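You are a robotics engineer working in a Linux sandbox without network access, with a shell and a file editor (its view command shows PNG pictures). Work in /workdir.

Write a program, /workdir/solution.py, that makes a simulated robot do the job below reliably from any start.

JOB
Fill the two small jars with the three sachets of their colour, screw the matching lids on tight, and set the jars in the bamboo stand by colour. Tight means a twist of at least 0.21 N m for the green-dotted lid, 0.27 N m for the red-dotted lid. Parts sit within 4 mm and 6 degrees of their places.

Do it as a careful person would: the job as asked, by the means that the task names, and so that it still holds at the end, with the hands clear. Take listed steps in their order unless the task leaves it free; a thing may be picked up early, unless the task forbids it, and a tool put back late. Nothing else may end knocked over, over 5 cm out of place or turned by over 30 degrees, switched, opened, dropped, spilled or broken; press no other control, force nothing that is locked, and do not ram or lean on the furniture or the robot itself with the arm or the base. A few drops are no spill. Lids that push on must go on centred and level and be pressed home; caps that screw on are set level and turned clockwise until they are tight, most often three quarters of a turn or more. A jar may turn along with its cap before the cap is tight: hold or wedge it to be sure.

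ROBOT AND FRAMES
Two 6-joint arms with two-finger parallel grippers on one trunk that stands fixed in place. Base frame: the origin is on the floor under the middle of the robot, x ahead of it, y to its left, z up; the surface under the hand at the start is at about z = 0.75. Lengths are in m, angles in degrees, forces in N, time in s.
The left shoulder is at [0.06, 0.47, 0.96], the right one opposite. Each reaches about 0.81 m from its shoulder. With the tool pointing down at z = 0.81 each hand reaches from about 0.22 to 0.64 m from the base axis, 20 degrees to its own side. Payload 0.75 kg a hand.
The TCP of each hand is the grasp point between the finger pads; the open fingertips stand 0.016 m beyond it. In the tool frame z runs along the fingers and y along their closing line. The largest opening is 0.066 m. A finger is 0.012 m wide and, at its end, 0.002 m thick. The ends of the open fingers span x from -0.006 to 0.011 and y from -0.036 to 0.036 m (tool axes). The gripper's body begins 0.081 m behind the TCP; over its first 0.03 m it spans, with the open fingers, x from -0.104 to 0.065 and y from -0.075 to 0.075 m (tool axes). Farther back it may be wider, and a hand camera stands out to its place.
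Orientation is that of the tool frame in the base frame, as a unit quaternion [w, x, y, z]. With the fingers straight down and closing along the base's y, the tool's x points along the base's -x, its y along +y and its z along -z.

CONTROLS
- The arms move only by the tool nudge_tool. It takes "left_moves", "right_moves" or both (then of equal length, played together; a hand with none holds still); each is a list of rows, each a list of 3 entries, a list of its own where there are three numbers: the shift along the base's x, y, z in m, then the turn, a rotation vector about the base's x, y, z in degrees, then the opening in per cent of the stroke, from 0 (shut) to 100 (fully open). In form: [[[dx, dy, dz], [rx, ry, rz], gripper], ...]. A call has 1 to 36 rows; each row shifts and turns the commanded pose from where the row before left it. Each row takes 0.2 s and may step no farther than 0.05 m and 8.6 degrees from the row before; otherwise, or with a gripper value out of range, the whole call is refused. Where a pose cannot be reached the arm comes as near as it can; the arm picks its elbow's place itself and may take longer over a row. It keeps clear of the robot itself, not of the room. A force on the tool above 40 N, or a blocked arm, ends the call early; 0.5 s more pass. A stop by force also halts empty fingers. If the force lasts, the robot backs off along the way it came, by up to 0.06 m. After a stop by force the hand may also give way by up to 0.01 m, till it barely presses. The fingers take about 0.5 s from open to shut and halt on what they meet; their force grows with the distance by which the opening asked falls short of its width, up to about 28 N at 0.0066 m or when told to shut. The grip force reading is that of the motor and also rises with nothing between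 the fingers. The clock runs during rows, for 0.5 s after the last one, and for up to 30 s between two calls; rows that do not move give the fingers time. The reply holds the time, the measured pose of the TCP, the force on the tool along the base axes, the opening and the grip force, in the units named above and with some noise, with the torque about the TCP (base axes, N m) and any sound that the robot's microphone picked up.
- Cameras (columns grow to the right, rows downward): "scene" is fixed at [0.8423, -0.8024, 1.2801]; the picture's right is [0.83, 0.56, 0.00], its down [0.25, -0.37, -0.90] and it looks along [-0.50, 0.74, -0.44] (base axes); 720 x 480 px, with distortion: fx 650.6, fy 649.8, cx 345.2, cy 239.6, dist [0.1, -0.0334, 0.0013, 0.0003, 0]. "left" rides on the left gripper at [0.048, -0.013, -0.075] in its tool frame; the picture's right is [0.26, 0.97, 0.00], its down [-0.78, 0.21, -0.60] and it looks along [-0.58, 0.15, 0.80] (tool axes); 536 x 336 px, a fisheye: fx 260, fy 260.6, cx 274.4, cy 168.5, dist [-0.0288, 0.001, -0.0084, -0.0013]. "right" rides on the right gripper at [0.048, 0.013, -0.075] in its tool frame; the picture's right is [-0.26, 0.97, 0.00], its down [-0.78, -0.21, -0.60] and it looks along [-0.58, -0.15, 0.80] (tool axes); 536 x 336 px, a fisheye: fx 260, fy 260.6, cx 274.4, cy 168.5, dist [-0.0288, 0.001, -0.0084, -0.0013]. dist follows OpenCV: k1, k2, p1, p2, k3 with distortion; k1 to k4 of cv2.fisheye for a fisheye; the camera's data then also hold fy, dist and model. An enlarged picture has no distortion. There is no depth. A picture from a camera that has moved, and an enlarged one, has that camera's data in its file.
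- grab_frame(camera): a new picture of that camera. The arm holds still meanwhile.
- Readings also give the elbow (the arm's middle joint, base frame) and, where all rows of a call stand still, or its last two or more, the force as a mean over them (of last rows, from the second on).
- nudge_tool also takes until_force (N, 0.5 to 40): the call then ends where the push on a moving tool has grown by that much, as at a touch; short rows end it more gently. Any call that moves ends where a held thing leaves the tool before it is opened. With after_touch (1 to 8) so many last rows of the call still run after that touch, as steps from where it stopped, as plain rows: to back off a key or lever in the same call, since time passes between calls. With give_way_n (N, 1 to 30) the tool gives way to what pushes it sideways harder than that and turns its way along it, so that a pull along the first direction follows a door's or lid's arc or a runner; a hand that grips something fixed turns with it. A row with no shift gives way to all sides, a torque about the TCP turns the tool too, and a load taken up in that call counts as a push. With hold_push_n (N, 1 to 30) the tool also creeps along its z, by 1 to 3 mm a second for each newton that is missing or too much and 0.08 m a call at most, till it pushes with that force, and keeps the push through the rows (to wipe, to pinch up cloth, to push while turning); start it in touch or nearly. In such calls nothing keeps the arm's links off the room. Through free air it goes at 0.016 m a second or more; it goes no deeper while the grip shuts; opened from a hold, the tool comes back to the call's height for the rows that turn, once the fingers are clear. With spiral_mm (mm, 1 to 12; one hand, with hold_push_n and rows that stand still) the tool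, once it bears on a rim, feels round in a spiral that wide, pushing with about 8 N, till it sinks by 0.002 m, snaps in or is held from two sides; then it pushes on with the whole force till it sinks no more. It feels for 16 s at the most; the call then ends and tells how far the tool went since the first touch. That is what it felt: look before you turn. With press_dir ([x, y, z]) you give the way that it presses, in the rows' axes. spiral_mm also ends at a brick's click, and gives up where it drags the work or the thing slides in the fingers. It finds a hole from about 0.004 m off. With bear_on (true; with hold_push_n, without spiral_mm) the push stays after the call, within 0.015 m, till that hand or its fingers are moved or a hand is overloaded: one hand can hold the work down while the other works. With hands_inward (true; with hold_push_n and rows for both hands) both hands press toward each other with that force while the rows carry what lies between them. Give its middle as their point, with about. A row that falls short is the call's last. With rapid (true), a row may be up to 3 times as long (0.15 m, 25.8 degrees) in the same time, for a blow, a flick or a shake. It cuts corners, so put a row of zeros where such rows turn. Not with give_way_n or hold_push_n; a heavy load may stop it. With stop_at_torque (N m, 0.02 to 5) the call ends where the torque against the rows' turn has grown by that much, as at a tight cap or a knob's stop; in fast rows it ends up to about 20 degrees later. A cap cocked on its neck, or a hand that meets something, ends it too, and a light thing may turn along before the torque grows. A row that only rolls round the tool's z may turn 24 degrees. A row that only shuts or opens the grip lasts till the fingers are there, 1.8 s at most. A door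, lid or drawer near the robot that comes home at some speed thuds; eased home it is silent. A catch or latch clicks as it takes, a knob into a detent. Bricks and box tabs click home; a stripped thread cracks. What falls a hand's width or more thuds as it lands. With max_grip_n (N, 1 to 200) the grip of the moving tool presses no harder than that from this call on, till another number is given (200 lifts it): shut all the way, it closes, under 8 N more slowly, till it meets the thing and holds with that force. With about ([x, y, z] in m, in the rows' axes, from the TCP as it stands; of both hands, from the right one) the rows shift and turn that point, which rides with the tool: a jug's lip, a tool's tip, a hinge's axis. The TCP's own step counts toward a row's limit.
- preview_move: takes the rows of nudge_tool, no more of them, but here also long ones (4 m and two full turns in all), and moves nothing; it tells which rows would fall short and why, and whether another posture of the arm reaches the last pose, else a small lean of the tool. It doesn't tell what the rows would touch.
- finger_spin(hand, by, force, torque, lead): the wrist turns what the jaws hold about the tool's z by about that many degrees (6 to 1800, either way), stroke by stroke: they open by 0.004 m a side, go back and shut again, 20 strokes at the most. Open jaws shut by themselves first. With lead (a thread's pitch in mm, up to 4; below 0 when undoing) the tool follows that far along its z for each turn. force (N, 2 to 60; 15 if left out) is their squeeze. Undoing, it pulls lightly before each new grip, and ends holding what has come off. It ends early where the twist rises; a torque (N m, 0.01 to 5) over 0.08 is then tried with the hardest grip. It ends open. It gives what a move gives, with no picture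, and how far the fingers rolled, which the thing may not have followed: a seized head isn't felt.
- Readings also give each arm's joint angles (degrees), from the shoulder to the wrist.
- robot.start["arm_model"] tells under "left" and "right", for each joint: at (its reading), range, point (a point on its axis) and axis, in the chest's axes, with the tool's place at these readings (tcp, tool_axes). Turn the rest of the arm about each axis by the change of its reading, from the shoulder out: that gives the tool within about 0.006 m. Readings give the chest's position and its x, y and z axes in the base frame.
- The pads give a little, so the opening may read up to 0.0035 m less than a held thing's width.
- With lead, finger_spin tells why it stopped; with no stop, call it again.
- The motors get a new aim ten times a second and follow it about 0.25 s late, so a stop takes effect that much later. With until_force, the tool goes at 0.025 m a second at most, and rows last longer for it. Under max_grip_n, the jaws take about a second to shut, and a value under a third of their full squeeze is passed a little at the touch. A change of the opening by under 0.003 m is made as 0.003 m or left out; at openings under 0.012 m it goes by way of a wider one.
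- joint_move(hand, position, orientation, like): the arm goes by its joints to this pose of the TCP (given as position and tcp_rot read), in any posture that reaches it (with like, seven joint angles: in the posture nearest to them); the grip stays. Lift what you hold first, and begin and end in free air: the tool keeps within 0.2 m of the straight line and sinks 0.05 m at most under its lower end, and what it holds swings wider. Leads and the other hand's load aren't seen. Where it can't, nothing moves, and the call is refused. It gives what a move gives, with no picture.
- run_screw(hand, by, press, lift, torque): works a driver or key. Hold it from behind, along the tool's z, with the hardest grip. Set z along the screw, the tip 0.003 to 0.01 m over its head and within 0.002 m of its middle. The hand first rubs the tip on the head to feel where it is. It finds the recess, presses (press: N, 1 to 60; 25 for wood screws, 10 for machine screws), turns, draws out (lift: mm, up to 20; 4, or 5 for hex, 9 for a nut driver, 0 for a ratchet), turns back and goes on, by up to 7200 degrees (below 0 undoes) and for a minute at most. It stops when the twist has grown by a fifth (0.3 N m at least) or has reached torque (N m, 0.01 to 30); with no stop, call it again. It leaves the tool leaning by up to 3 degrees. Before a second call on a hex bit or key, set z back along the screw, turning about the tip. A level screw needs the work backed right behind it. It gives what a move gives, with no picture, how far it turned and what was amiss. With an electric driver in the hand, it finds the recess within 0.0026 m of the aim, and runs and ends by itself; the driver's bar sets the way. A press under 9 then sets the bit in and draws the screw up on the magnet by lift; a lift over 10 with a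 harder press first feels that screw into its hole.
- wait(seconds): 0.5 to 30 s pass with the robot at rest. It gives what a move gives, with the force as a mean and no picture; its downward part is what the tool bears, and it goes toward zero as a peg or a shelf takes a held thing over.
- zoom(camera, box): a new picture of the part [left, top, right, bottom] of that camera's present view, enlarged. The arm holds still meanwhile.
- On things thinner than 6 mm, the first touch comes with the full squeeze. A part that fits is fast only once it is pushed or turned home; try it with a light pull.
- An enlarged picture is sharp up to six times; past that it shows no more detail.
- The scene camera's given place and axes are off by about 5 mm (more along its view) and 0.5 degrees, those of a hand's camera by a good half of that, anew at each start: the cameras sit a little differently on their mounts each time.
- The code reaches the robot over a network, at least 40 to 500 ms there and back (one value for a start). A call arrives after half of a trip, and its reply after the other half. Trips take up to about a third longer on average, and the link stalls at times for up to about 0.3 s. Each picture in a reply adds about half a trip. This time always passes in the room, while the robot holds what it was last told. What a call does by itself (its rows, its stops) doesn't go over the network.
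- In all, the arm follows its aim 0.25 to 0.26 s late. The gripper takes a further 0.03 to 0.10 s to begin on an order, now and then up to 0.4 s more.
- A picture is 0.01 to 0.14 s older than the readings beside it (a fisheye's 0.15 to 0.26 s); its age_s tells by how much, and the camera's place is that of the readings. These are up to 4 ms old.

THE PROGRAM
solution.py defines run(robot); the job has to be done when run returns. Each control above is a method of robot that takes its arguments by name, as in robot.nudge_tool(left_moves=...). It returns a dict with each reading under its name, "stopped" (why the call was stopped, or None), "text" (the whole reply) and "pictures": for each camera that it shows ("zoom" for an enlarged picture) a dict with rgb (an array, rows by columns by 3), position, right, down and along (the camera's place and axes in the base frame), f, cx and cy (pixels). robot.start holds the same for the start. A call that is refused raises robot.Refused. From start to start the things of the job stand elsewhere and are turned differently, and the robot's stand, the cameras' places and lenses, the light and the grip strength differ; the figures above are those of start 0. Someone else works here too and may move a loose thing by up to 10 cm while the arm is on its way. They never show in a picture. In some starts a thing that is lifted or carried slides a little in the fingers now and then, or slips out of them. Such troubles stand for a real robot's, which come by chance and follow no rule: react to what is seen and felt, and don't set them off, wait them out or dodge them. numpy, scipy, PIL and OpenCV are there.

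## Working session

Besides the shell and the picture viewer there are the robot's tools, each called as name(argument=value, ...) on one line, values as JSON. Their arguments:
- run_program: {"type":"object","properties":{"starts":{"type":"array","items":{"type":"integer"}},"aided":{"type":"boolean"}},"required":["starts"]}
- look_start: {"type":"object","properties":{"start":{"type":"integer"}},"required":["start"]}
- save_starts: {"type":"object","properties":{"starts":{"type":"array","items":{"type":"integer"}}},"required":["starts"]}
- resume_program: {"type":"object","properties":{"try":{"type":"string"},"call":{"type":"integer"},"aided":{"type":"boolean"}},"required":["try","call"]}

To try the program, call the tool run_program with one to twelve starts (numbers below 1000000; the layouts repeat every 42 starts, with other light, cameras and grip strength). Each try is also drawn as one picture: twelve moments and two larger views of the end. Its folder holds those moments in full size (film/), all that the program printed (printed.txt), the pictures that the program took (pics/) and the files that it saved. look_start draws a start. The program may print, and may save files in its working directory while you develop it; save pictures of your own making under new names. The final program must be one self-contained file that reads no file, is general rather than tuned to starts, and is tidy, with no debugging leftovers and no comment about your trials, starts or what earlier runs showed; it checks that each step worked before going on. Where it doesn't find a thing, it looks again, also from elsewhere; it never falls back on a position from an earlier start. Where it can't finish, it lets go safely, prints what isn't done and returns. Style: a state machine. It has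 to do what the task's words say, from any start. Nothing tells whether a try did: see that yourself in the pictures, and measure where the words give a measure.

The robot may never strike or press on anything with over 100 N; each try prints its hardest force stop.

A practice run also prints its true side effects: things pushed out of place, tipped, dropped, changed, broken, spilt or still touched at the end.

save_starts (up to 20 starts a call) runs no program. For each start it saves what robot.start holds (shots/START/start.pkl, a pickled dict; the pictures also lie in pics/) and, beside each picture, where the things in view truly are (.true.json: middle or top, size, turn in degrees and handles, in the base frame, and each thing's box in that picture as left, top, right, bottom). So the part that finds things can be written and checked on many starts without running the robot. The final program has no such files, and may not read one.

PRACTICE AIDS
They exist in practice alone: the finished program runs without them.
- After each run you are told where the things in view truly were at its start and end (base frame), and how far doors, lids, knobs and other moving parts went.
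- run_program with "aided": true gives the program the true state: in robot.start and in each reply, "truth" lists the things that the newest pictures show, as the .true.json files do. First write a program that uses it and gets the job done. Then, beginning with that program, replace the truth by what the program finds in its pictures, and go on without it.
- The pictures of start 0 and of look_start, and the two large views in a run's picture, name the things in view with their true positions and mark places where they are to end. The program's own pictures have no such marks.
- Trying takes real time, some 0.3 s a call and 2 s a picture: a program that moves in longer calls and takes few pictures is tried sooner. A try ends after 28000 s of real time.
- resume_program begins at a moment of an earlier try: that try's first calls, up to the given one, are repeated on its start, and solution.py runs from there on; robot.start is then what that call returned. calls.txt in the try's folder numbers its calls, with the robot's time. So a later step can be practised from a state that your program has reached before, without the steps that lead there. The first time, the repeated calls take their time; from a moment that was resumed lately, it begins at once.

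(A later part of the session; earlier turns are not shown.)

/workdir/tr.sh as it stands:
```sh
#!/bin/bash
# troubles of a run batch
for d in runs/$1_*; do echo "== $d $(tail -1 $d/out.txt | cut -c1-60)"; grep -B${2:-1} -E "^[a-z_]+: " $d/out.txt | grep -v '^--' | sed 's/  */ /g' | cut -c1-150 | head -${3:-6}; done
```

run_program(starts=[28,29,30,31,32,33,34,35,36,37,38,39], aided=true)

```text
start 28: the program ran to its end; ended at 986 s after 550 calls; force stops 0; side effects: none; picture: runs/025_start28/film.png
truly, at the start (base frame, m): bamboo jar stand middle [0.348, -0.24, 0.762], turned -177.0 degrees; small jar middle [0.446, -0.468, 0.817], turned 97.0 degrees; slim tea sachet middle [0.345, 0.043, 0.816], turned -84.0 degrees; slim tea sachet middle [0.357, -0.068, 0.816], turned -84.0 degrees; slim tea sachet middle [0.394, -0.008, 0.816], turned -84.0 degrees; small jar middle [0.406, -0.376, 0.817], turned 140.0 degrees; slim tea sachet middle [0.351, -0.012, 0.816], turned -84.0 degrees; slim tea sachet middle [0.389, 0.048, 0.816], turned -84.0 degrees; slim tea sachet middle [0.4, -0.063, 0.816], turned -84.0 degrees; green-dotted lid middle [0.307, -0.342, 0.758], turned -88.0 degrees; red-dotted lid middle [0.273, -0.475, 0.758], turned -86.0 degrees; sachet rack middle [0.373, -0.01, 0.775], turned -84.0 degrees; kitchen scale tare button middle [0.507, -0.06, 0.769], slid to -0.0 (shut 0.0, open 0.002); cereal bowl middle [0.58, -0.43, 0.784], turned -90.0 degrees; kitchen scale middle [0.59, 0.0, 0.759], turned -87.0 degrees; big white box middle [0.591, 0.315, 0.827], turned -92.0 degrees
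truly, at the end (base frame, m): bamboo jar stand middle [0.347, -0.24, 0.762], turned -177.0 degrees; small jar middle [0.394, -0.24, 0.822], turned 104.0 degrees; slim tea sachet middle [0.403, -0.236, 0.82], turned -68.0 degrees; slim tea sachet middle [0.39, -0.244, 0.82], turned -69.0 degrees; slim tea sachet middle [0.397, -0.241, 0.82], turned -68.0 degrees; small jar middle [0.301, -0.242, 0.822], turned 160.0 degrees; slim tea sachet middle [0.304, -0.243, 0.82], turned -33.0 degrees; slim tea sachet middle [0.305, -0.234, 0.82], turned -33.0 degrees; slim tea sachet middle [0.297, -0.248, 0.82], turned -33.0 degrees; green-dotted lid middle [0.394, -0.24, 0.884], turned 23.0 degrees; red-dotted lid middle [0.301, -0.242, 0.884], turned 123.0 degrees; big white box middle [0.591, 0.315, 0.827], turned -92.0 degrees; sachet rack middle [0.373, -0.01, 0.775], turned -84.0 degrees; cereal bowl middle [0.58, -0.43, 0.784], turned -90.0 degrees; kitchen scale tare button middle [0.507, -0.06, 0.769], slid to -0.0 (shut 0.0, open 0.002)
truly, parts that move: kitchen scale tare button slides from 0 (shut) to 2 (open) mm: -0 at the start, -0 to -0 on the way, -0 at the end; controller grip button slides from 0 (shut) to 3 (open) mm: -0 at the start, -0 to -0 on the way, -0 at the end; printer power button slides from 0 (shut) to 2 (open) mm: -0 at the start, -0 to -0 on the way, -0 at the end; printer print button slides from 0 (shut) to 2 (open) mm: -0 at the start, -0 to -0 on the way, -0 at the end; dial turns from 0 (shut) to 355 (open) degrees: 0 at the start, 0 to 0 on the way, 0 at the end
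troubles 0 left 0 0 0

start 29: the program ran to its end; ended at 961 s after 555 calls; force stops 0; side effects: none; picture: runs/025_start29/film.png
truly, at the start (base frame, m): bamboo jar stand middle [0.454, -0.149, 0.762], turned 2.0 degrees; small jar middle [0.504, -0.442, 0.817], turned -73.0 degrees; slim tea sachet middle [0.396, 0.092, 0.816], turned -79.0 degrees; slim tea sachet middle [0.417, -0.018, 0.816], turned -79.0 degrees; slim tea sachet middle [0.45, 0.046, 0.816], turned -79.0 degrees; small jar middle [0.434, -0.338, 0.817], turned -71.0 degrees; slim tea sachet middle [0.407, 0.037, 0.816], turned -79.0 degrees; slim tea sachet middle [0.44, 0.101, 0.816], turned -79.0 degrees; slim tea sachet middle [0.461, -0.009, 0.816], turned -79.0 degrees; green-dotted lid middle [0.345, -0.315, 0.758], turned -90.0 degrees; red-dotted lid middle [0.328, -0.426, 0.758], turned -91.0 degrees; sachet rack middle [0.429, 0.042, 0.775], turned -79.0 degrees; kitchen scale tare button middle [0.557, -0.01, 0.769], slid to -0.0 (shut 0.0, open 0.002); kitchen scale middle [0.64, 0.05, 0.759], turned -87.0 degrees; cereal bowl middle [0.63, -0.38, 0.784], turned -90.0 degrees; big white box middle [0.641, 0.365, 0.827], turned -92.0 degrees
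truly, at the end (base frame, m): bamboo jar stand middle [0.454, -0.149, 0.762], turned 2.0 degrees; small jar middle [0.406, -0.151, 0.822], turned -48.0 degrees; slim tea sachet middle [0.414, -0.146, 0.82], turned -59.0 degrees; slim tea sachet middle [0.401, -0.154, 0.82], turned -59.0 degrees; slim tea sachet middle [0.408, -0.151, 0.82], turned -59.0 degrees; small jar middle [0.501, -0.147, 0.822], turned -47.0 degrees; slim tea sachet middle [0.503, -0.145, 0.82], turned -46.0 degrees; slim tea sachet middle [0.509, -0.139, 0.82], turned -46.0 degrees; slim tea sachet middle [0.496, -0.148, 0.82], turned -46.0 degrees; green-dotted lid middle [0.406, -0.151, 0.884], turned 74.0 degrees; red-dotted lid middle [0.501, -0.147, 0.884], turned 104.0 degrees; sachet rack middle [0.429, 0.042, 0.775], turned -79.0 degrees
truly, parts that move: kitchen scale tare button slides from 0 (shut) to 2 (open) mm: -0 at the start, -0 to -0 on the way, -0 at the end; top desk pedestal drawer slides from 0 (shut) to 455 (open) mm: 0 at the start, 0 to 0 on the way, 0 at the end; printer power button slides from 0 (shut) to 2 (open) mm: -0 at the start, -0 to -0 on the way, -0 at the end; printer print button slides from 0 (shut) to 2 (open) mm: -0 at the start, -0 to -0 on the way, -0 at the end
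troubles 0 left 0 0 0

start 30: the program ran to its end; ended at 1290 s after 746 calls; force stops 0; side effects: none; picture: runs/025_start30/film.png
truly, at the start (base frame, m): bamboo jar stand middle [0.493, -0.15, 0.762], turned -170.0 degrees; small jar middle [0.44, -0.413, 0.817], turned 11.0 degrees; slim tea sachet middle [0.355, 0.115, 0.816], turned -74.0 degrees; slim tea sachet middle [0.386, 0.007, 0.816], turned -74.0 degrees; slim tea sachet middle [0.413, 0.073, 0.816], turned -74.0 degrees; small jar middle [0.437, -0.272, 0.817], turned -7.0 degrees; slim tea sachet middle [0.371, 0.061, 0.816], turned -74.0 degrees; slim tea sachet middle [0.398, 0.127, 0.816], turned -74.0 degrees; slim tea sachet middle [0.428, 0.019, 0.816], turned -74.0 degrees; green-dotted lid middle [0.339, -0.265, 0.758], turned -106.0 degrees; red-dotted lid middle [0.356, -0.434, 0.758], turned -89.0 degrees; cereal bowl middle [0.63, -0.38, 0.784], turned -90.0 degrees; sachet rack middle [0.392, 0.067, 0.775], turned -74.0 degrees; kitchen scale tare button middle [0.557, -0.01, 0.769], slid to -0.0 (shut 0.0, open 0.002)
truly, at the end (base frame, m): bamboo jar stand middle [0.493, -0.15, 0.762], turned -170.0 degrees; small jar middle [0.54, -0.141, 0.822], turned -6.0 degrees; slim tea sachet middle [0.552, -0.14, 0.82], turned -85.0 degrees; slim tea sachet middle [0.537, -0.145, 0.82], turned -86.0 degrees; slim tea sachet middle [0.544, -0.143, 0.82], turned -86.0 degrees; small jar middle [0.446, -0.158, 0.822], turned -17.0 degrees; slim tea sachet middle [0.447, -0.154, 0.82], turned -74.0 degrees; slim tea sachet middle [0.455, -0.154, 0.82], turned -74.0 degrees; slim tea sachet middle [0.441, -0.16, 0.82], turned -74.0 degrees; green-dotted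 lid middle [0.54, -0.141, 0.884], turned 10.0 degrees; red-dotted lid middle [0.446, -0.158, 0.884], turned 85.0 degrees; sachet rack middle [0.392, 0.067, 0.775], turned -74.0 degrees
truly, parts that move: kitchen scale tare button slides from 0 (shut) to 2 (open) mm: -0 at the start, -0 to -0 on the way, -0 at the end; top desk pedestal drawer slides from 0 (shut) to 455 (open) mm: 0 at the start, 0 to 0 on the way, 0 at the end; printer print button slides from 0 (shut) to 2 (open) mm: -0 at the start, -0 to -0 on the way, -0 at the end
troubles 2 left 0 0 0

start 31: the program ran to its end; ended at 1040 s after 544 calls; force stops 0; side effects: none; picture: runs/025_start31/film.png
truly, at the start (base frame, m): bamboo jar stand middle [0.411, -0.093, 0.762], turned 106.0 degrees; small jar middle [0.485, -0.398, 0.817], turned -60.0 degrees; slim tea sachet middle [0.375, 0.184, 0.816], turned -68.0 degrees; slim tea sachet middle [0.417, 0.081, 0.816], turned -68.0 degrees; slim tea sachet middle [0.436, 0.149, 0.816], turned -68.0 degrees; small jar middle [0.492, -0.256, 0.817], turned -15.0 degrees; slim tea sachet middle [0.396, 0.133, 0.816], turned -68.0 degrees; slim tea sachet middle [0.415, 0.201, 0.816], turned -68.0 degrees; slim tea sachet middle [0.457, 0.097, 0.816], turned -68.0 degrees; green-dotted lid middle [0.379, -0.243, 0.758], turned -97.0 degrees; red-dotted lid middle [0.363, -0.373, 0.758], turned -90.0 degrees; sachet rack middle [0.416, 0.141, 0.775], turned -68.0 degrees; kitchen scale tare button middle [0.557, 0.04, 0.769], slid to -0.0 (shut 0.0, open 0.002); cereal bowl middle [0.63, -0.33, 0.784], turned -90.0 degrees; kitchen scale middle [0.64, 0.1, 0.759], turned -87.0 degrees; big white box middle [0.641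, 0.415, 0.827], turned -92.0 degrees
truly, at the end (base frame, m): bamboo jar stand middle [0.411, -0.093, 0.762], turned 107.0 degrees; small jar middle [0.426, -0.139, 0.822], turned -36.0 degrees; slim tea sachet middle [0.432, -0.132, 0.82], turned -44.0 degrees; slim tea sachet middle [0.42, -0.144, 0.82], turned -47.0 degrees; slim tea sachet middle [0.429, -0.141, 0.82], turned -47.0 degrees; small jar middle [0.398, -0.047, 0.822], turned 61.0 degrees; slim tea sachet middle [0.396, -0.047, 0.82], turned -14.0 degrees; slim tea sachet middle [0.401, -0.04, 0.82], turned -14.0 degrees; slim tea sachet middle [0.396, -0.057, 0.82], turned -14.0 degrees; green-dotted lid middle [0.426, -0.139, 0.884], turned 37.0 degrees; red-dotted lid middle [0.398, -0.047, 0.884], turned 109.0 degrees; sachet rack middle [0.416, 0.14, 0.775], turned -68.0 degrees
truly, parts that move: kitchen scale tare button slides from 0 (shut) to 2 (open) mm: -0 at the start, -0 to -0 on the way, -0 at the end; printer print button slides from 0 (shut) to 2 (open) mm: -0 at the start, -0 to -0 on the way, -0 at the end; printer power button slides from 0 (shut) to 2 (open) mm: -0 at the start, -0 to -0 on the way, -0 at the end
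troubles 0 left 0 0 0

start 32: the program ran to its end; ended at 959 s after 537 calls; force stops 0; side effects: none; picture: runs/025_start32/film.png
truly, at the start (base frame, m): bamboo jar stand middle [0.544, -0.168, 0.762], turned -93.0 degrees; small jar middle [0.544, -0.44, 0.817], turned -58.0 degrees; slim tea sachet middle [0.393, 0.08, 0.816], turned -92.0 degrees; slim tea sachet middle [0.39, -0.032, 0.816], turned -92.0 degrees; slim tea sachet middle [0.436, 0.023, 0.816], turned -92.0 degrees; small jar middle [0.499, -0.316, 0.817], turned 122.0 degrees; slim tea sachet middle [0.392, 0.024, 0.816], turned -92.0 degrees; slim tea sachet middle [0.437, 0.079, 0.816], turned -92.0 degrees; slim tea sachet middle [0.434, -0.033, 0.816], turned -92.0 degrees; green-dotted lid middle [0.401, -0.324, 0.758], turned -74.0 degrees; red-dotted lid middle [0.414, -0.426, 0.758], turned -84.0 degrees; sachet rack middle [0.414, 0.023, 0.775], turned -92.0 degrees; kitchen scale tare button middle [0.607, -0.009, 0.769], slid to -0.0 (shut 0.0, open 0.002); kitchen scale middle [0.69, 0.05, 0.759], turned -87.0 degrees; cereal bowl middle [0.68, -0.38, 0.784], turned -90.0 degrees
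truly, at the end (base frame, m): bamboo jar stand middle [0.544, -0.168, 0.762], turned -93.0 degrees; small jar middle [0.546, -0.122, 0.822], turned -63.0 degrees; slim tea sachet middle [0.556, -0.119, 0.82], turned -73.0 degrees; slim tea sachet middle [0.542, -0.126, 0.821], turned -76.0 degrees; slim tea sachet middle [0.548, -0.119, 0.82], turned -76.0 degrees; small jar middle [0.542, -0.216, 0.822], turned 141.0 degrees; slim tea sachet middle [0.543, -0.216, 0.82], turned -84.0 degrees; slim tea sachet middle [0.551, -0.214, 0.82], turned -84.0 degrees; slim tea sachet middle [0.535, -0.217, 0.82], turned -84.0 degrees; green-dotted lid middle [0.546, -0.122, 0.884], turned 58.0 degrees; red-dotted lid middle [0.542, -0.216, 0.884], turned 64.0 degrees; sachet rack middle [0.414, 0.023, 0.775], turned -92.0 degrees
truly, parts that move: kitchen scale tare button slides from 0 (shut) to 2 (open) mm: -0 at the start, -0 to -0 on the way, -0 at the end; top desk pedestal drawer slides from 0 (shut) to 455 (open) mm: 0 at the start, 0 to 0 on the way, 0 at the end
troubles 0 left 0 0 0

start 33: the program ran to its end; ended at 1067 s after 566 calls; force stops 0; side effects: none; picture: runs/025_start33/film.png
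truly, at the start (base frame, m): bamboo jar stand middle [0.58, -0.113, 0.762], turned -7.0 degrees; small jar middle [0.513, -0.366, 0.817], turned 167.0 degrees; slim tea sachet middle [0.431, 0.15, 0.816], turned -100.0 degrees; slim tea sachet middle [0.411, 0.04, 0.816], turned -100.0 degrees; slim tea sachet middle [0.465, 0.088, 0.816], turned -100.0 degrees; small jar middle [0.529, -0.256, 0.817], turned 88.0 degrees; slim tea sachet middle [0.421, 0.095, 0.816], turned -100.0 degrees; slim tea sachet middle [0.474, 0.143, 0.816], turned -100.0 degrees; slim tea sachet middle [0.455, 0.032, 0.816], turned -100.0 degrees; green-dotted lid middle [0.397, -0.221, 0.758], turned -90.0 degrees; red-dotted lid middle [0.419, -0.323, 0.758], turned -77.0 degrees; sachet rack middle [0.443, 0.091, 0.775], turned -100.0 degrees; kitchen scale tare button middle [0.607, 0.091, 0.769], slid to -0.0 (shut 0.0, open 0.002); kitchen scale middle [0.69, 0.15, 0.759], turned -87.0 degrees
truly, at the end (base frame, m): bamboo jar stand middle [0.58, -0.113, 0.762], turned -7.0 degrees; small jar middle [0.535, -0.107, 0.822], turned -173.0 degrees; slim tea sachet middle [0.543, -0.104, 0.82], turned -72.0 degrees; slim tea sachet middle [0.529, -0.11, 0.82], turned -72.0 degrees; slim tea sachet middle [0.536, -0.107, 0.82], turned -72.0 degrees; small jar middle [0.628, -0.12, 0.822], turned 79.0 degrees; slim tea sachet middle [0.627, -0.124, 0.82], turned -86.0 degrees; slim tea sachet middle [0.638, -0.12, 0.82], turned -91.0 degrees; slim tea sachet middle [0.619, -0.122, 0.82], turned -85.0 degrees; green-dotted lid middle [0.535, -0.107, 0.884], turned 21.0 degrees; red-dotted lid middle [0.628, -0.12, 0.884], turned 57.0 degrees; sachet rack middle [0.443, 0.091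, 0.775], turned -100.0 degrees
truly, parts that move: kitchen scale tare button slides from 0 (shut) to 2 (open) mm: -0 at the start, -0 to -0 on the way, -0 at the end; top desk pedestal drawer slides from 0 (shut) to 455 (open) mm: 0 at the start, 0 to 0 on the way, 0 at the end; dial turns from 0 (shut) to 355 (open) degrees: 0 at the start, 0 to 0 on the way, 0 at the end; printer print button slides from 0 (shut) to 2 (open) mm: -0 at the start, -0 to -0 on the way, -0 at the end
troubles 0 left 0 0 0

start 34: the program ran to its end; ended at 1138 s after 574 calls; force stops 0; side effects: none; picture: runs/025_start34/film.png
truly, at the start (base frame, m): bamboo jar stand middle [0.519, -0.133, 0.762], turned -3.0 degrees; small jar middle [0.475, -0.341, 0.817], turned 125.0 degrees; slim tea sachet middle [0.364, 0.108, 0.816], turned -94.0 degrees; slim tea sachet middle [0.356, -0.004, 0.816], turned -94.0 degrees; slim tea sachet middle [0.404, 0.049, 0.816], turned -94.0 degrees; small jar middle [0.501, -0.247, 0.817], turned -160.0 degrees; slim tea sachet middle [0.36, 0.052, 0.816], turned -94.0 degrees; slim tea sachet middle [0.408, 0.105, 0.816], turned -94.0 degrees; slim tea sachet middle [0.4, -0.007, 0.816], turned -94.0 degrees; green-dotted lid middle [0.326, -0.203, 0.758], turned -88.0 degrees; red-dotted lid middle [0.344, -0.333, 0.758], turned -87.0 degrees; sachet rack middle [0.382, 0.05, 0.775], turned -94.0 degrees; kitchen scale tare button middle [0.557, 0.09, 0.769], slid to -0.0 (shut 0.0, open 0.002); cereal bowl middle [0.63, -0.28, 0.784], turned -90.0 degrees; kitchen scale middle [0.64, 0.15, 0.759], turned -87.0 degrees
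truly, at the end (base frame, m): bamboo jar stand middle [0.519, -0.133, 0.762], turned -3.0 degrees; small jar middle [0.474, -0.131, 0.822], turned 119.0 degrees; slim tea sachet middle [0.483, -0.129, 0.82], turned -74.0 degrees; slim tea sachet middle [0.469, -0.133, 0.82], turned -74.0 degrees; slim tea sachet middle [0.476, -0.13, 0.82], turned -74.0 degrees; small jar middle [0.568, -0.136, 0.822], turned -175.0 degrees; slim tea sachet middle [0.572, -0.139, 0.82], turned -101.0 degrees; slim tea sachet middle [0.58, -0.138, 0.82], turned -101.0 degrees; slim tea sachet middle [0.564, -0.139, 0.82], turned -102.0 degrees; green-dotted lid middle [0.474, -0.131, 0.884], turned 16.0 degrees; red-dotted lid middle [0.568, -0.136, 0.884], turned 36.0 degrees; sachet rack middle [0.383, 0.05, 0.775], turned -94.0 degrees
truly, parts that move: kitchen scale tare button slides from 0 (shut) to 2 (open) mm: -0 at the start, -0 to -0 on the way, -0 at the end; top desk pedestal drawer slides from 0 (shut) to 455 (open) mm: 0 at the start, 0 to 0 on the way, 0 at the end; printer print button slides from 0 (shut) to 2 (open) mm: -0 at the start, -0 to -0 on the way, -0 at the end
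troubles 0 left 0 0 0

start 35: the program ran to its end; ended at 962 s after 542 calls; force stops 0; side effects: none; picture: runs/025_start35/film.png
truly, at the start (base frame, m): bamboo jar stand middle [0.426, -0.096, 0.762], turned 173.0 degrees; small jar middle [0.48, -0.422, 0.817], turned 151.0 degrees; slim tea sachet middle [0.399, 0.158, 0.816], turned -113.0 degrees; slim tea sachet middle [0.355, 0.055, 0.816], turned -113.0 degrees; slim tea sachet middle [0.417, 0.09, 0.816], turned -113.0 degrees; small jar middle [0.444, -0.267, 0.817], turned 109.0 degrees; slim tea sachet middle [0.377, 0.107, 0.816], turned -113.0 degrees; slim tea sachet middle [0.439, 0.141, 0.816], turned -113.0 degrees; slim tea sachet middle [0.395, 0.038, 0.816], turned -113.0 degrees; green-dotted lid middle [0.351, -0.239, 0.758], turned -101.0 degrees; red-dotted lid middle [0.34, -0.349, 0.758], turned -83.0 degrees; sachet rack middle [0.397, 0.098, 0.775], turned -113.0 degrees; kitchen scale tare button middle [0.557, 0.04, 0.769], slid to -0.0 (shut 0.0, open 0.002); kitchen scale middle [0.64, 0.1, 0.759], turned -87.0 degrees; big white box middle [0.641, 0.415, 0.827], turned -92.0 degrees
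truly, at the end (base frame, m): bamboo jar stand middle [0.425, -0.097, 0.762], turned 172.0 degrees; small jar middle [0.473, -0.102, 0.822], turned 179.0 degrees; slim tea sachet middle [0.481, -0.097, 0.82], turned -57.0 degrees; slim tea sachet middle [0.468, -0.106, 0.82], turned -57.0 degrees; slim tea sachet middle [0.475, -0.103, 0.82], turned -57.0 degrees; small jar middle [0.38, -0.091, 0.822], turned 103.0 degrees; slim tea sachet middle [0.384, -0.093, 0.82], turned -66.0 degrees; slim tea sachet middle [0.389, -0.087, 0.82], turned -66.0 degrees; slim tea sachet middle [0.375, -0.093, 0.82], turned -66.0 degrees; green-dotted lid middle [0.473, -0.102, 0.884], turned 38.0 degrees; red-dotted lid middle [0.38, -0.091, 0.884], turned 55.0 degrees; sachet rack middle [0.397, 0.098, 0.775], turned -113.0 degrees
truly, parts that move: kitchen scale tare button slides from 0 (shut) to 2 (open) mm: -0 at the start, -0 to -0 on the way, -0 at the end; top desk pedestal drawer slides from 0 (shut) to 455 (open) mm: 0 at the start, 0 to 0 on the way, 0 at the end; printer print button slides from 0 (shut) to 2 (open) mm: -0 at the start, -0 to -0 on the way, -0 at the end
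troubles 0 left 0 0 0

start 36: the program ran to its end; ended at 953 s after 522 calls; force stops 0; side effects: none; picture: runs/025_start36/film.png
truly, at the start (base frame, m): bamboo jar stand middle [0.599, -0.03, 0.762], turned -167.0 degrees; small jar middle [0.553, -0.294, 0.817], turned 68.0 degrees; slim tea sachet middle [0.51, 0.276, 0.816], turned -90.0 degrees; slim tea sachet middle [0.51, 0.164, 0.816], turned -90.0 degrees; slim tea sachet middle [0.554, 0.22, 0.816], turned -90.0 degrees; small jar middle [0.598, -0.187, 0.817], turned 6.0 degrees; slim tea sachet middle [0.51, 0.22, 0.816], turned -90.0 degrees; slim tea sachet middle [0.554, 0.276, 0.816], turned -90.0 degrees; slim tea sachet middle [0.554, 0.164, 0.816], turned -90.0 degrees; green-dotted lid middle [0.481, -0.157, 0.758], turned -95.0 degrees; red-dotted lid middle [0.469, -0.247, 0.758], turned -89.0 degrees; sachet rack middle [0.532, 0.22, 0.775], turned -90.0 degrees; kitchen scale tare button middle [0.657, 0.141, 0.769], slid to -0.0 (shut 0.0, open 0.002); kitchen scale middle [0.74, 0.2, 0.759], turned -87.0 degrees
truly, at the end (base frame, m): bamboo jar stand middle [0.599, -0.03, 0.762], turned -168.0 degrees; small jar middle [0.645, -0.02, 0.822], turned 70.0 degrees; slim tea sachet middle [0.654, -0.018, 0.82], turned -78.0 degrees; slim tea sachet middle [0.639, -0.022, 0.82], turned -78.0 degrees; slim tea sachet middle [0.647, -0.021, 0.82], turned -78.0 degrees; small jar middle [0.554, -0.039, 0.822], turned 18.0 degrees; slim tea sachet middle [0.56, -0.039, 0.82], turned -60.0 degrees; slim tea sachet middle [0.565, -0.033, 0.82], turned -60.0 degrees; slim tea sachet middle [0.551, -0.038, 0.82], turned -60.0 degrees; green-dotted lid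 middle [0.645, -0.02, 0.884], turned 4.0 degrees; red-dotted lid middle [0.554, -0.039, 0.884], turned 55.0 degrees; sachet rack middle [0.532, 0.22, 0.775], turned -90.0 degrees
truly, parts that move: kitchen scale tare button slides from 0 (shut) to 2 (open) mm: -0 at the start, -0 to -0 on the way, -0 at the end; top desk pedestal drawer slides from 0 (shut) to 455 (open) mm: 0 at the start, 0 to 0 on the way, 0 at the end; dial turns from 0 (shut) to 355 (open) degrees: 0 at the start, 0 to 0 on the way, 0 at the end
troubles 0 left 0 0 0

start 37: the program ran to its end; ended at 1534 s after 893 calls; force stops 0; side effects: none; picture: runs/025_start37/film.png
truly, at the start (base frame, m): bamboo jar stand middle [0.475, -0.153, 0.762], turned 71.0 degrees; small jar middle [0.46, -0.425, 0.817], turned 49.0 degrees; slim tea sachet middle [0.317, 0.058, 0.816], turned -91.0 degrees; slim tea sachet middle [0.315, -0.054, 0.816], turned -91.0 degrees; slim tea sachet middle [0.36, 0.001, 0.816], turned -91.0 degrees; small jar middle [0.422, -0.329, 0.817], turned -80.0 degrees; slim tea sachet middle [0.316, 0.002, 0.816], turned -91.0 degrees; slim tea sachet middle [0.361, 0.057, 0.816], turned -91.0 degrees; slim tea sachet middle [0.359, -0.055, 0.816], turned -91.0 degrees; green-dotted lid middle [0.312, -0.311, 0.758], turned -94.0 degrees; red-dotted lid middle [0.303, -0.4, 0.758], turned -100.0 degrees; sachet rack middle [0.338, 0.001, 0.775], turned -91.0 degrees; cereal bowl middle [0.63, -0.38, 0.784], turned -90.0 degrees; kitchen scale tare button middle [0.557, -0.009, 0.769], slid to -0.0 (shut 0.0, open 0.002)
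truly, at the end (base frame, m): bamboo jar stand middle [0.475, -0.153, 0.762], turned 71.0 degrees; small jar middle [0.278, -0.148, 0.817], turned 97.0 degrees; slim tea sachet middle [0.285, -0.137, 0.815], turned -27.0 degrees; slim tea sachet middle [0.281, -0.152, 0.815], turned -28.0 degrees; slim tea sachet middle [0.284, -0.145, 0.815], turned -27.0 degrees; small jar middle [0.517, -0.02, 0.792], turned 21.0 degrees; slim tea sachet middle [0.518, -0.017, 0.784], turned 20.0 degrees; slim tea sachet middle [0.513, -0.023, 0.779], turned 19.0 degrees; slim tea sachet middle [0.52, -0.013, 0.79], turned 21.0 degrees; green-dotted lid middle [0.278, -0.148, 0.879], turned 81.0 degrees; red-dotted lid middle [0.494, 0.036, 0.781], turned -120.0 degrees; sachet rack middle [0.338, 0.001, 0.775], turned -91.0 degrees
truly, parts that move: kitchen scale tare button slides from 0 (shut) to 2 (open) mm: -0 at the start, -0 to -0 on the way, -0 at the end; top desk pedestal drawer slides from 0 (shut) to 455 (open) mm: 0 at the start, 0 to 0 on the way, 0 at the end; dial turns from 0 (shut) to 355 (open) degrees: 0 at the start, 0 to 0 on the way, 0 at the end; controller thumb stick turns from 0 (shut) to 22 (open) degrees: 0 at the start, 0 to 0 on the way, 0 at the end
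troubles 9 left 0 0 2

start 38: the program ran to its end; ended at 945 s after 525 calls; force stops 0; side effects: none; picture: runs/025_start38/film.png
truly, at the start (base frame, m): bamboo jar stand middle [0.501, -0.122, 0.762], turned -50.0 degrees; small jar middle [0.501, -0.391, 0.817], turned -144.0 degrees; slim tea sachet middle [0.373, 0.184, 0.816], turned -92.0 degrees; slim tea sachet middle [0.369, 0.072, 0.816], turned -92.0 degrees; slim tea sachet middle [0.415, 0.127, 0.816], turned -92.0 degrees; small jar middle [0.502, -0.299, 0.817], turned -121.0 degrees; slim tea sachet middle [0.371, 0.128, 0.816], turned -92.0 degrees; slim tea sachet middle [0.417, 0.183, 0.816], turned -92.0 degrees; slim tea sachet middle [0.413, 0.071, 0.816], turned -92.0 degrees; green-dotted lid middle [0.345, -0.265, 0.758], turned -90.0 degrees; red-dotted lid middle [0.345, -0.365, 0.758], turned -90.0 degrees; sachet rack middle [0.393, 0.127, 0.775], turned -92.0 degrees; kitchen scale tare button middle [0.557, 0.04, 0.769], slid to -0.0 (shut 0.0, open 0.002)
truly, at the end (base frame, m): bamboo jar stand middle [0.501, -0.122, 0.762], turned -50.0 degrees; small jar middle [0.47, -0.086, 0.822], turned -111.0 degrees; slim tea sachet middle [0.477, -0.081, 0.82], turned -56.0 degrees; slim tea sachet middle [0.464, -0.089, 0.82], turned -56.0 degrees; slim tea sachet middle [0.47, -0.083, 0.82], turned -56.0 degrees; small jar middle [0.532, -0.158, 0.822], turned -68.0 degrees; slim tea sachet middle [0.534, -0.155, 0.82], turned -67.0 degrees; slim tea sachet middle [0.542, -0.153, 0.82], turned -67.0 degrees; slim tea sachet middle [0.529, -0.16, 0.82], turned -67.0 degrees; green-dotted lid middle [0.47, -0.086, 0.884], turned 52.0 degrees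; red-dotted lid middle [0.532, -0.158, 0.884], turned 56.0 degrees; sachet rack middle [0.393, 0.127, 0.775], turned -92.0 degrees
truly, parts that move: kitchen scale tare button slides from 0 (shut) to 2 (open) mm: -0 at the start, -0 to -0 on the way, -0 at the end; printer print button slides from 0 (shut) to 2 (open) mm: -0 at the start, -0 to -0 on the way, -0 at the end
troubles 0 left 0 0 0

start 39: the program ran to its end; ended at 1032 s after 533 calls; force stops 0; side effects: none; picture: runs/025_start39/film.png
truly, at the start (base frame, m): bamboo jar stand middle [0.567, -0.119, 0.762], turned 114.0 degrees; small jar middle [0.463, -0.415, 0.817], turned -22.0 degrees; slim tea sachet middle [0.346, 0.18, 0.816], turned -62.0 degrees; slim tea sachet middle [0.4, 0.081, 0.816], turned -62.0 degrees; slim tea sachet middle [0.412, 0.152, 0.816], turned -62.0 degrees; small jar middle [0.467, -0.3, 0.817], turned -90.0 degrees; slim tea sachet middle [0.373, 0.131, 0.816], turned -62.0 degrees; slim tea sachet middle [0.385, 0.201, 0.816], turned -62.0 degrees; slim tea sachet middle [0.438, 0.102, 0.816], turned -62.0 degrees; green-dotted lid middle [0.345, -0.258, 0.758], turned -88.0 degrees; red-dotted lid middle [0.379, -0.338, 0.758], turned -88.0 degrees; sachet rack middle [0.392, 0.141, 0.775], turned -62.0 degrees; kitchen scale tare button middle [0.557, 0.041, 0.769], slid to -0.0 (shut 0.0, open 0.002); cereal bowl middle [0.63, -0.33, 0.784], turned -90.0 degrees; kitchen scale middle [0.64, 0.1, 0.759], turned -87.0 degrees
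truly, at the end (base frame, m): bamboo jar stand middle [0.567, -0.119, 0.762], turned 114.0 degrees; small jar middle [0.587, -0.162, 0.822], turned -5.0 degrees; slim tea sachet middle [0.596, -0.157, 0.82], turned -62.0 degrees; slim tea sachet middle [0.582, -0.167, 0.82], turned -62.0 degrees; slim tea sachet middle [0.588, -0.158, 0.82], turned -62.0 degrees; small jar middle [0.548, -0.075, 0.822], turned -107.0 degrees; slim tea sachet middle [0.553, -0.073, 0.82], turned -104.0 degrees; slim tea sachet middle [0.56, -0.078, 0.82], turned -105.0 degrees; slim tea sachet middle [0.544, -0.075, 0.82], turned -105.0 degrees; green-dotted lid middle [0.587, -0.162, 0.884], turned 43.0 degrees; red-dotted lid middle [0.548, -0.075, 0.884], turned -11.0 degrees; sachet rack middle [0.392, 0.141, 0.775], turned -62.0 degrees
truly, parts that move: kitchen scale tare button slides from 0 (shut) to 2 (open) mm: -0 at the start, -0 to -0 on the way, -0 at the end; top desk pedestal drawer slides from 0 (shut) to 455 (open) mm: 0 at the start, 0 to 0 on the way, 0 at the end; printer print button slides from 0 (shut) to 2 (open) mm: -0 at the start, -0 to -0 on the way, -0 at the end
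troubles 0 left 0 0 0
```

```bash
cd /workdir && ./tr.sh 025 2>&1 | head -150; wc -l src/*.py
```

```text
== runs/025_start28 cpu 79.138682426 t 986.5
== runs/025_start29 cpu 50.379735022 t 961.4
== runs/025_start30 cpu 73.590708925 t 1289.8
 #72 sight l rack NO cov 0.34 odd -1.0 saw [-28.3 -1.9 -0.4] now [368.2 53.9 -0. ] y-63 t0.0 ERR [-23.8 -13.1 -0. ] tilt 0/0.0
survey: the sachets' colours aren't plain
 #170 sight l rack NO cov 0.24 odd -1.0 saw [ 6.8 23.2 -1.2] now [413. -55.3 -0. ] y-69 t0.0 ERR [ 21. -122.3 -0. ] tilt 0/0.0
survey: the sachets' colours aren't plain
== runs/025_start31 cpu 45.380450849 t 1040.0
== runs/025_start32 cpu 43.503006352 t 959.0
== runs/025_start33 cpu 41.158445966 t 1066.6
== runs/025_start34 cpu 43.186082611 t 1137.6
== runs/025_start35 cpu 46.351581655 t 962.4
== runs/025_start36 cpu 28.703985084 t 952.9
== runs/025_start37 cpu 59.881265357 t 1534.1
 #507 sight r red jar NO cov 0.31 odd -1.0 saw [-12. -27.1 -13.9] now [ 495.8 -108.9 44.1] y54 t0.5 ERR [10.4 8. 21.1] tilt 11/0.5
stand_jar: the red jar has slipped out
 #548 sight l red jar NO cov 0.00 odd -1.0 saw [-17. 14. 0.] now [ 495.9 -108.9 0. ] y54 t0.0 ERR [-21.1 -88.9 25. ] tilt 100/0.0
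find_again: the red jar isn't found
 #587 sight l red jar NO cov 0.00 odd -1.0 saw [-14.6 16. 0. ] now [ 495.9 -108.9 0. ] y54 t0.0 ERR [-21.1 -88.9 25. ] tilt 100/0.0
find_again: the red jar isn't found
== runs/025_start38 cpu 41.349189984 t 944.8
== runs/025_start39 cpu 33.64111223 t 1031.9
  216 src/00_base.py
  150 src/10_picture.py
  251 src/20_arm.py
  177 src/30_things.py
  200 src/40_scene.py
   50 src/45_table.py
  271 src/50_plans.py
  108 src/55_scout.py
  458 src/60_job.py
  110 src/dev.py
 1991 total
```

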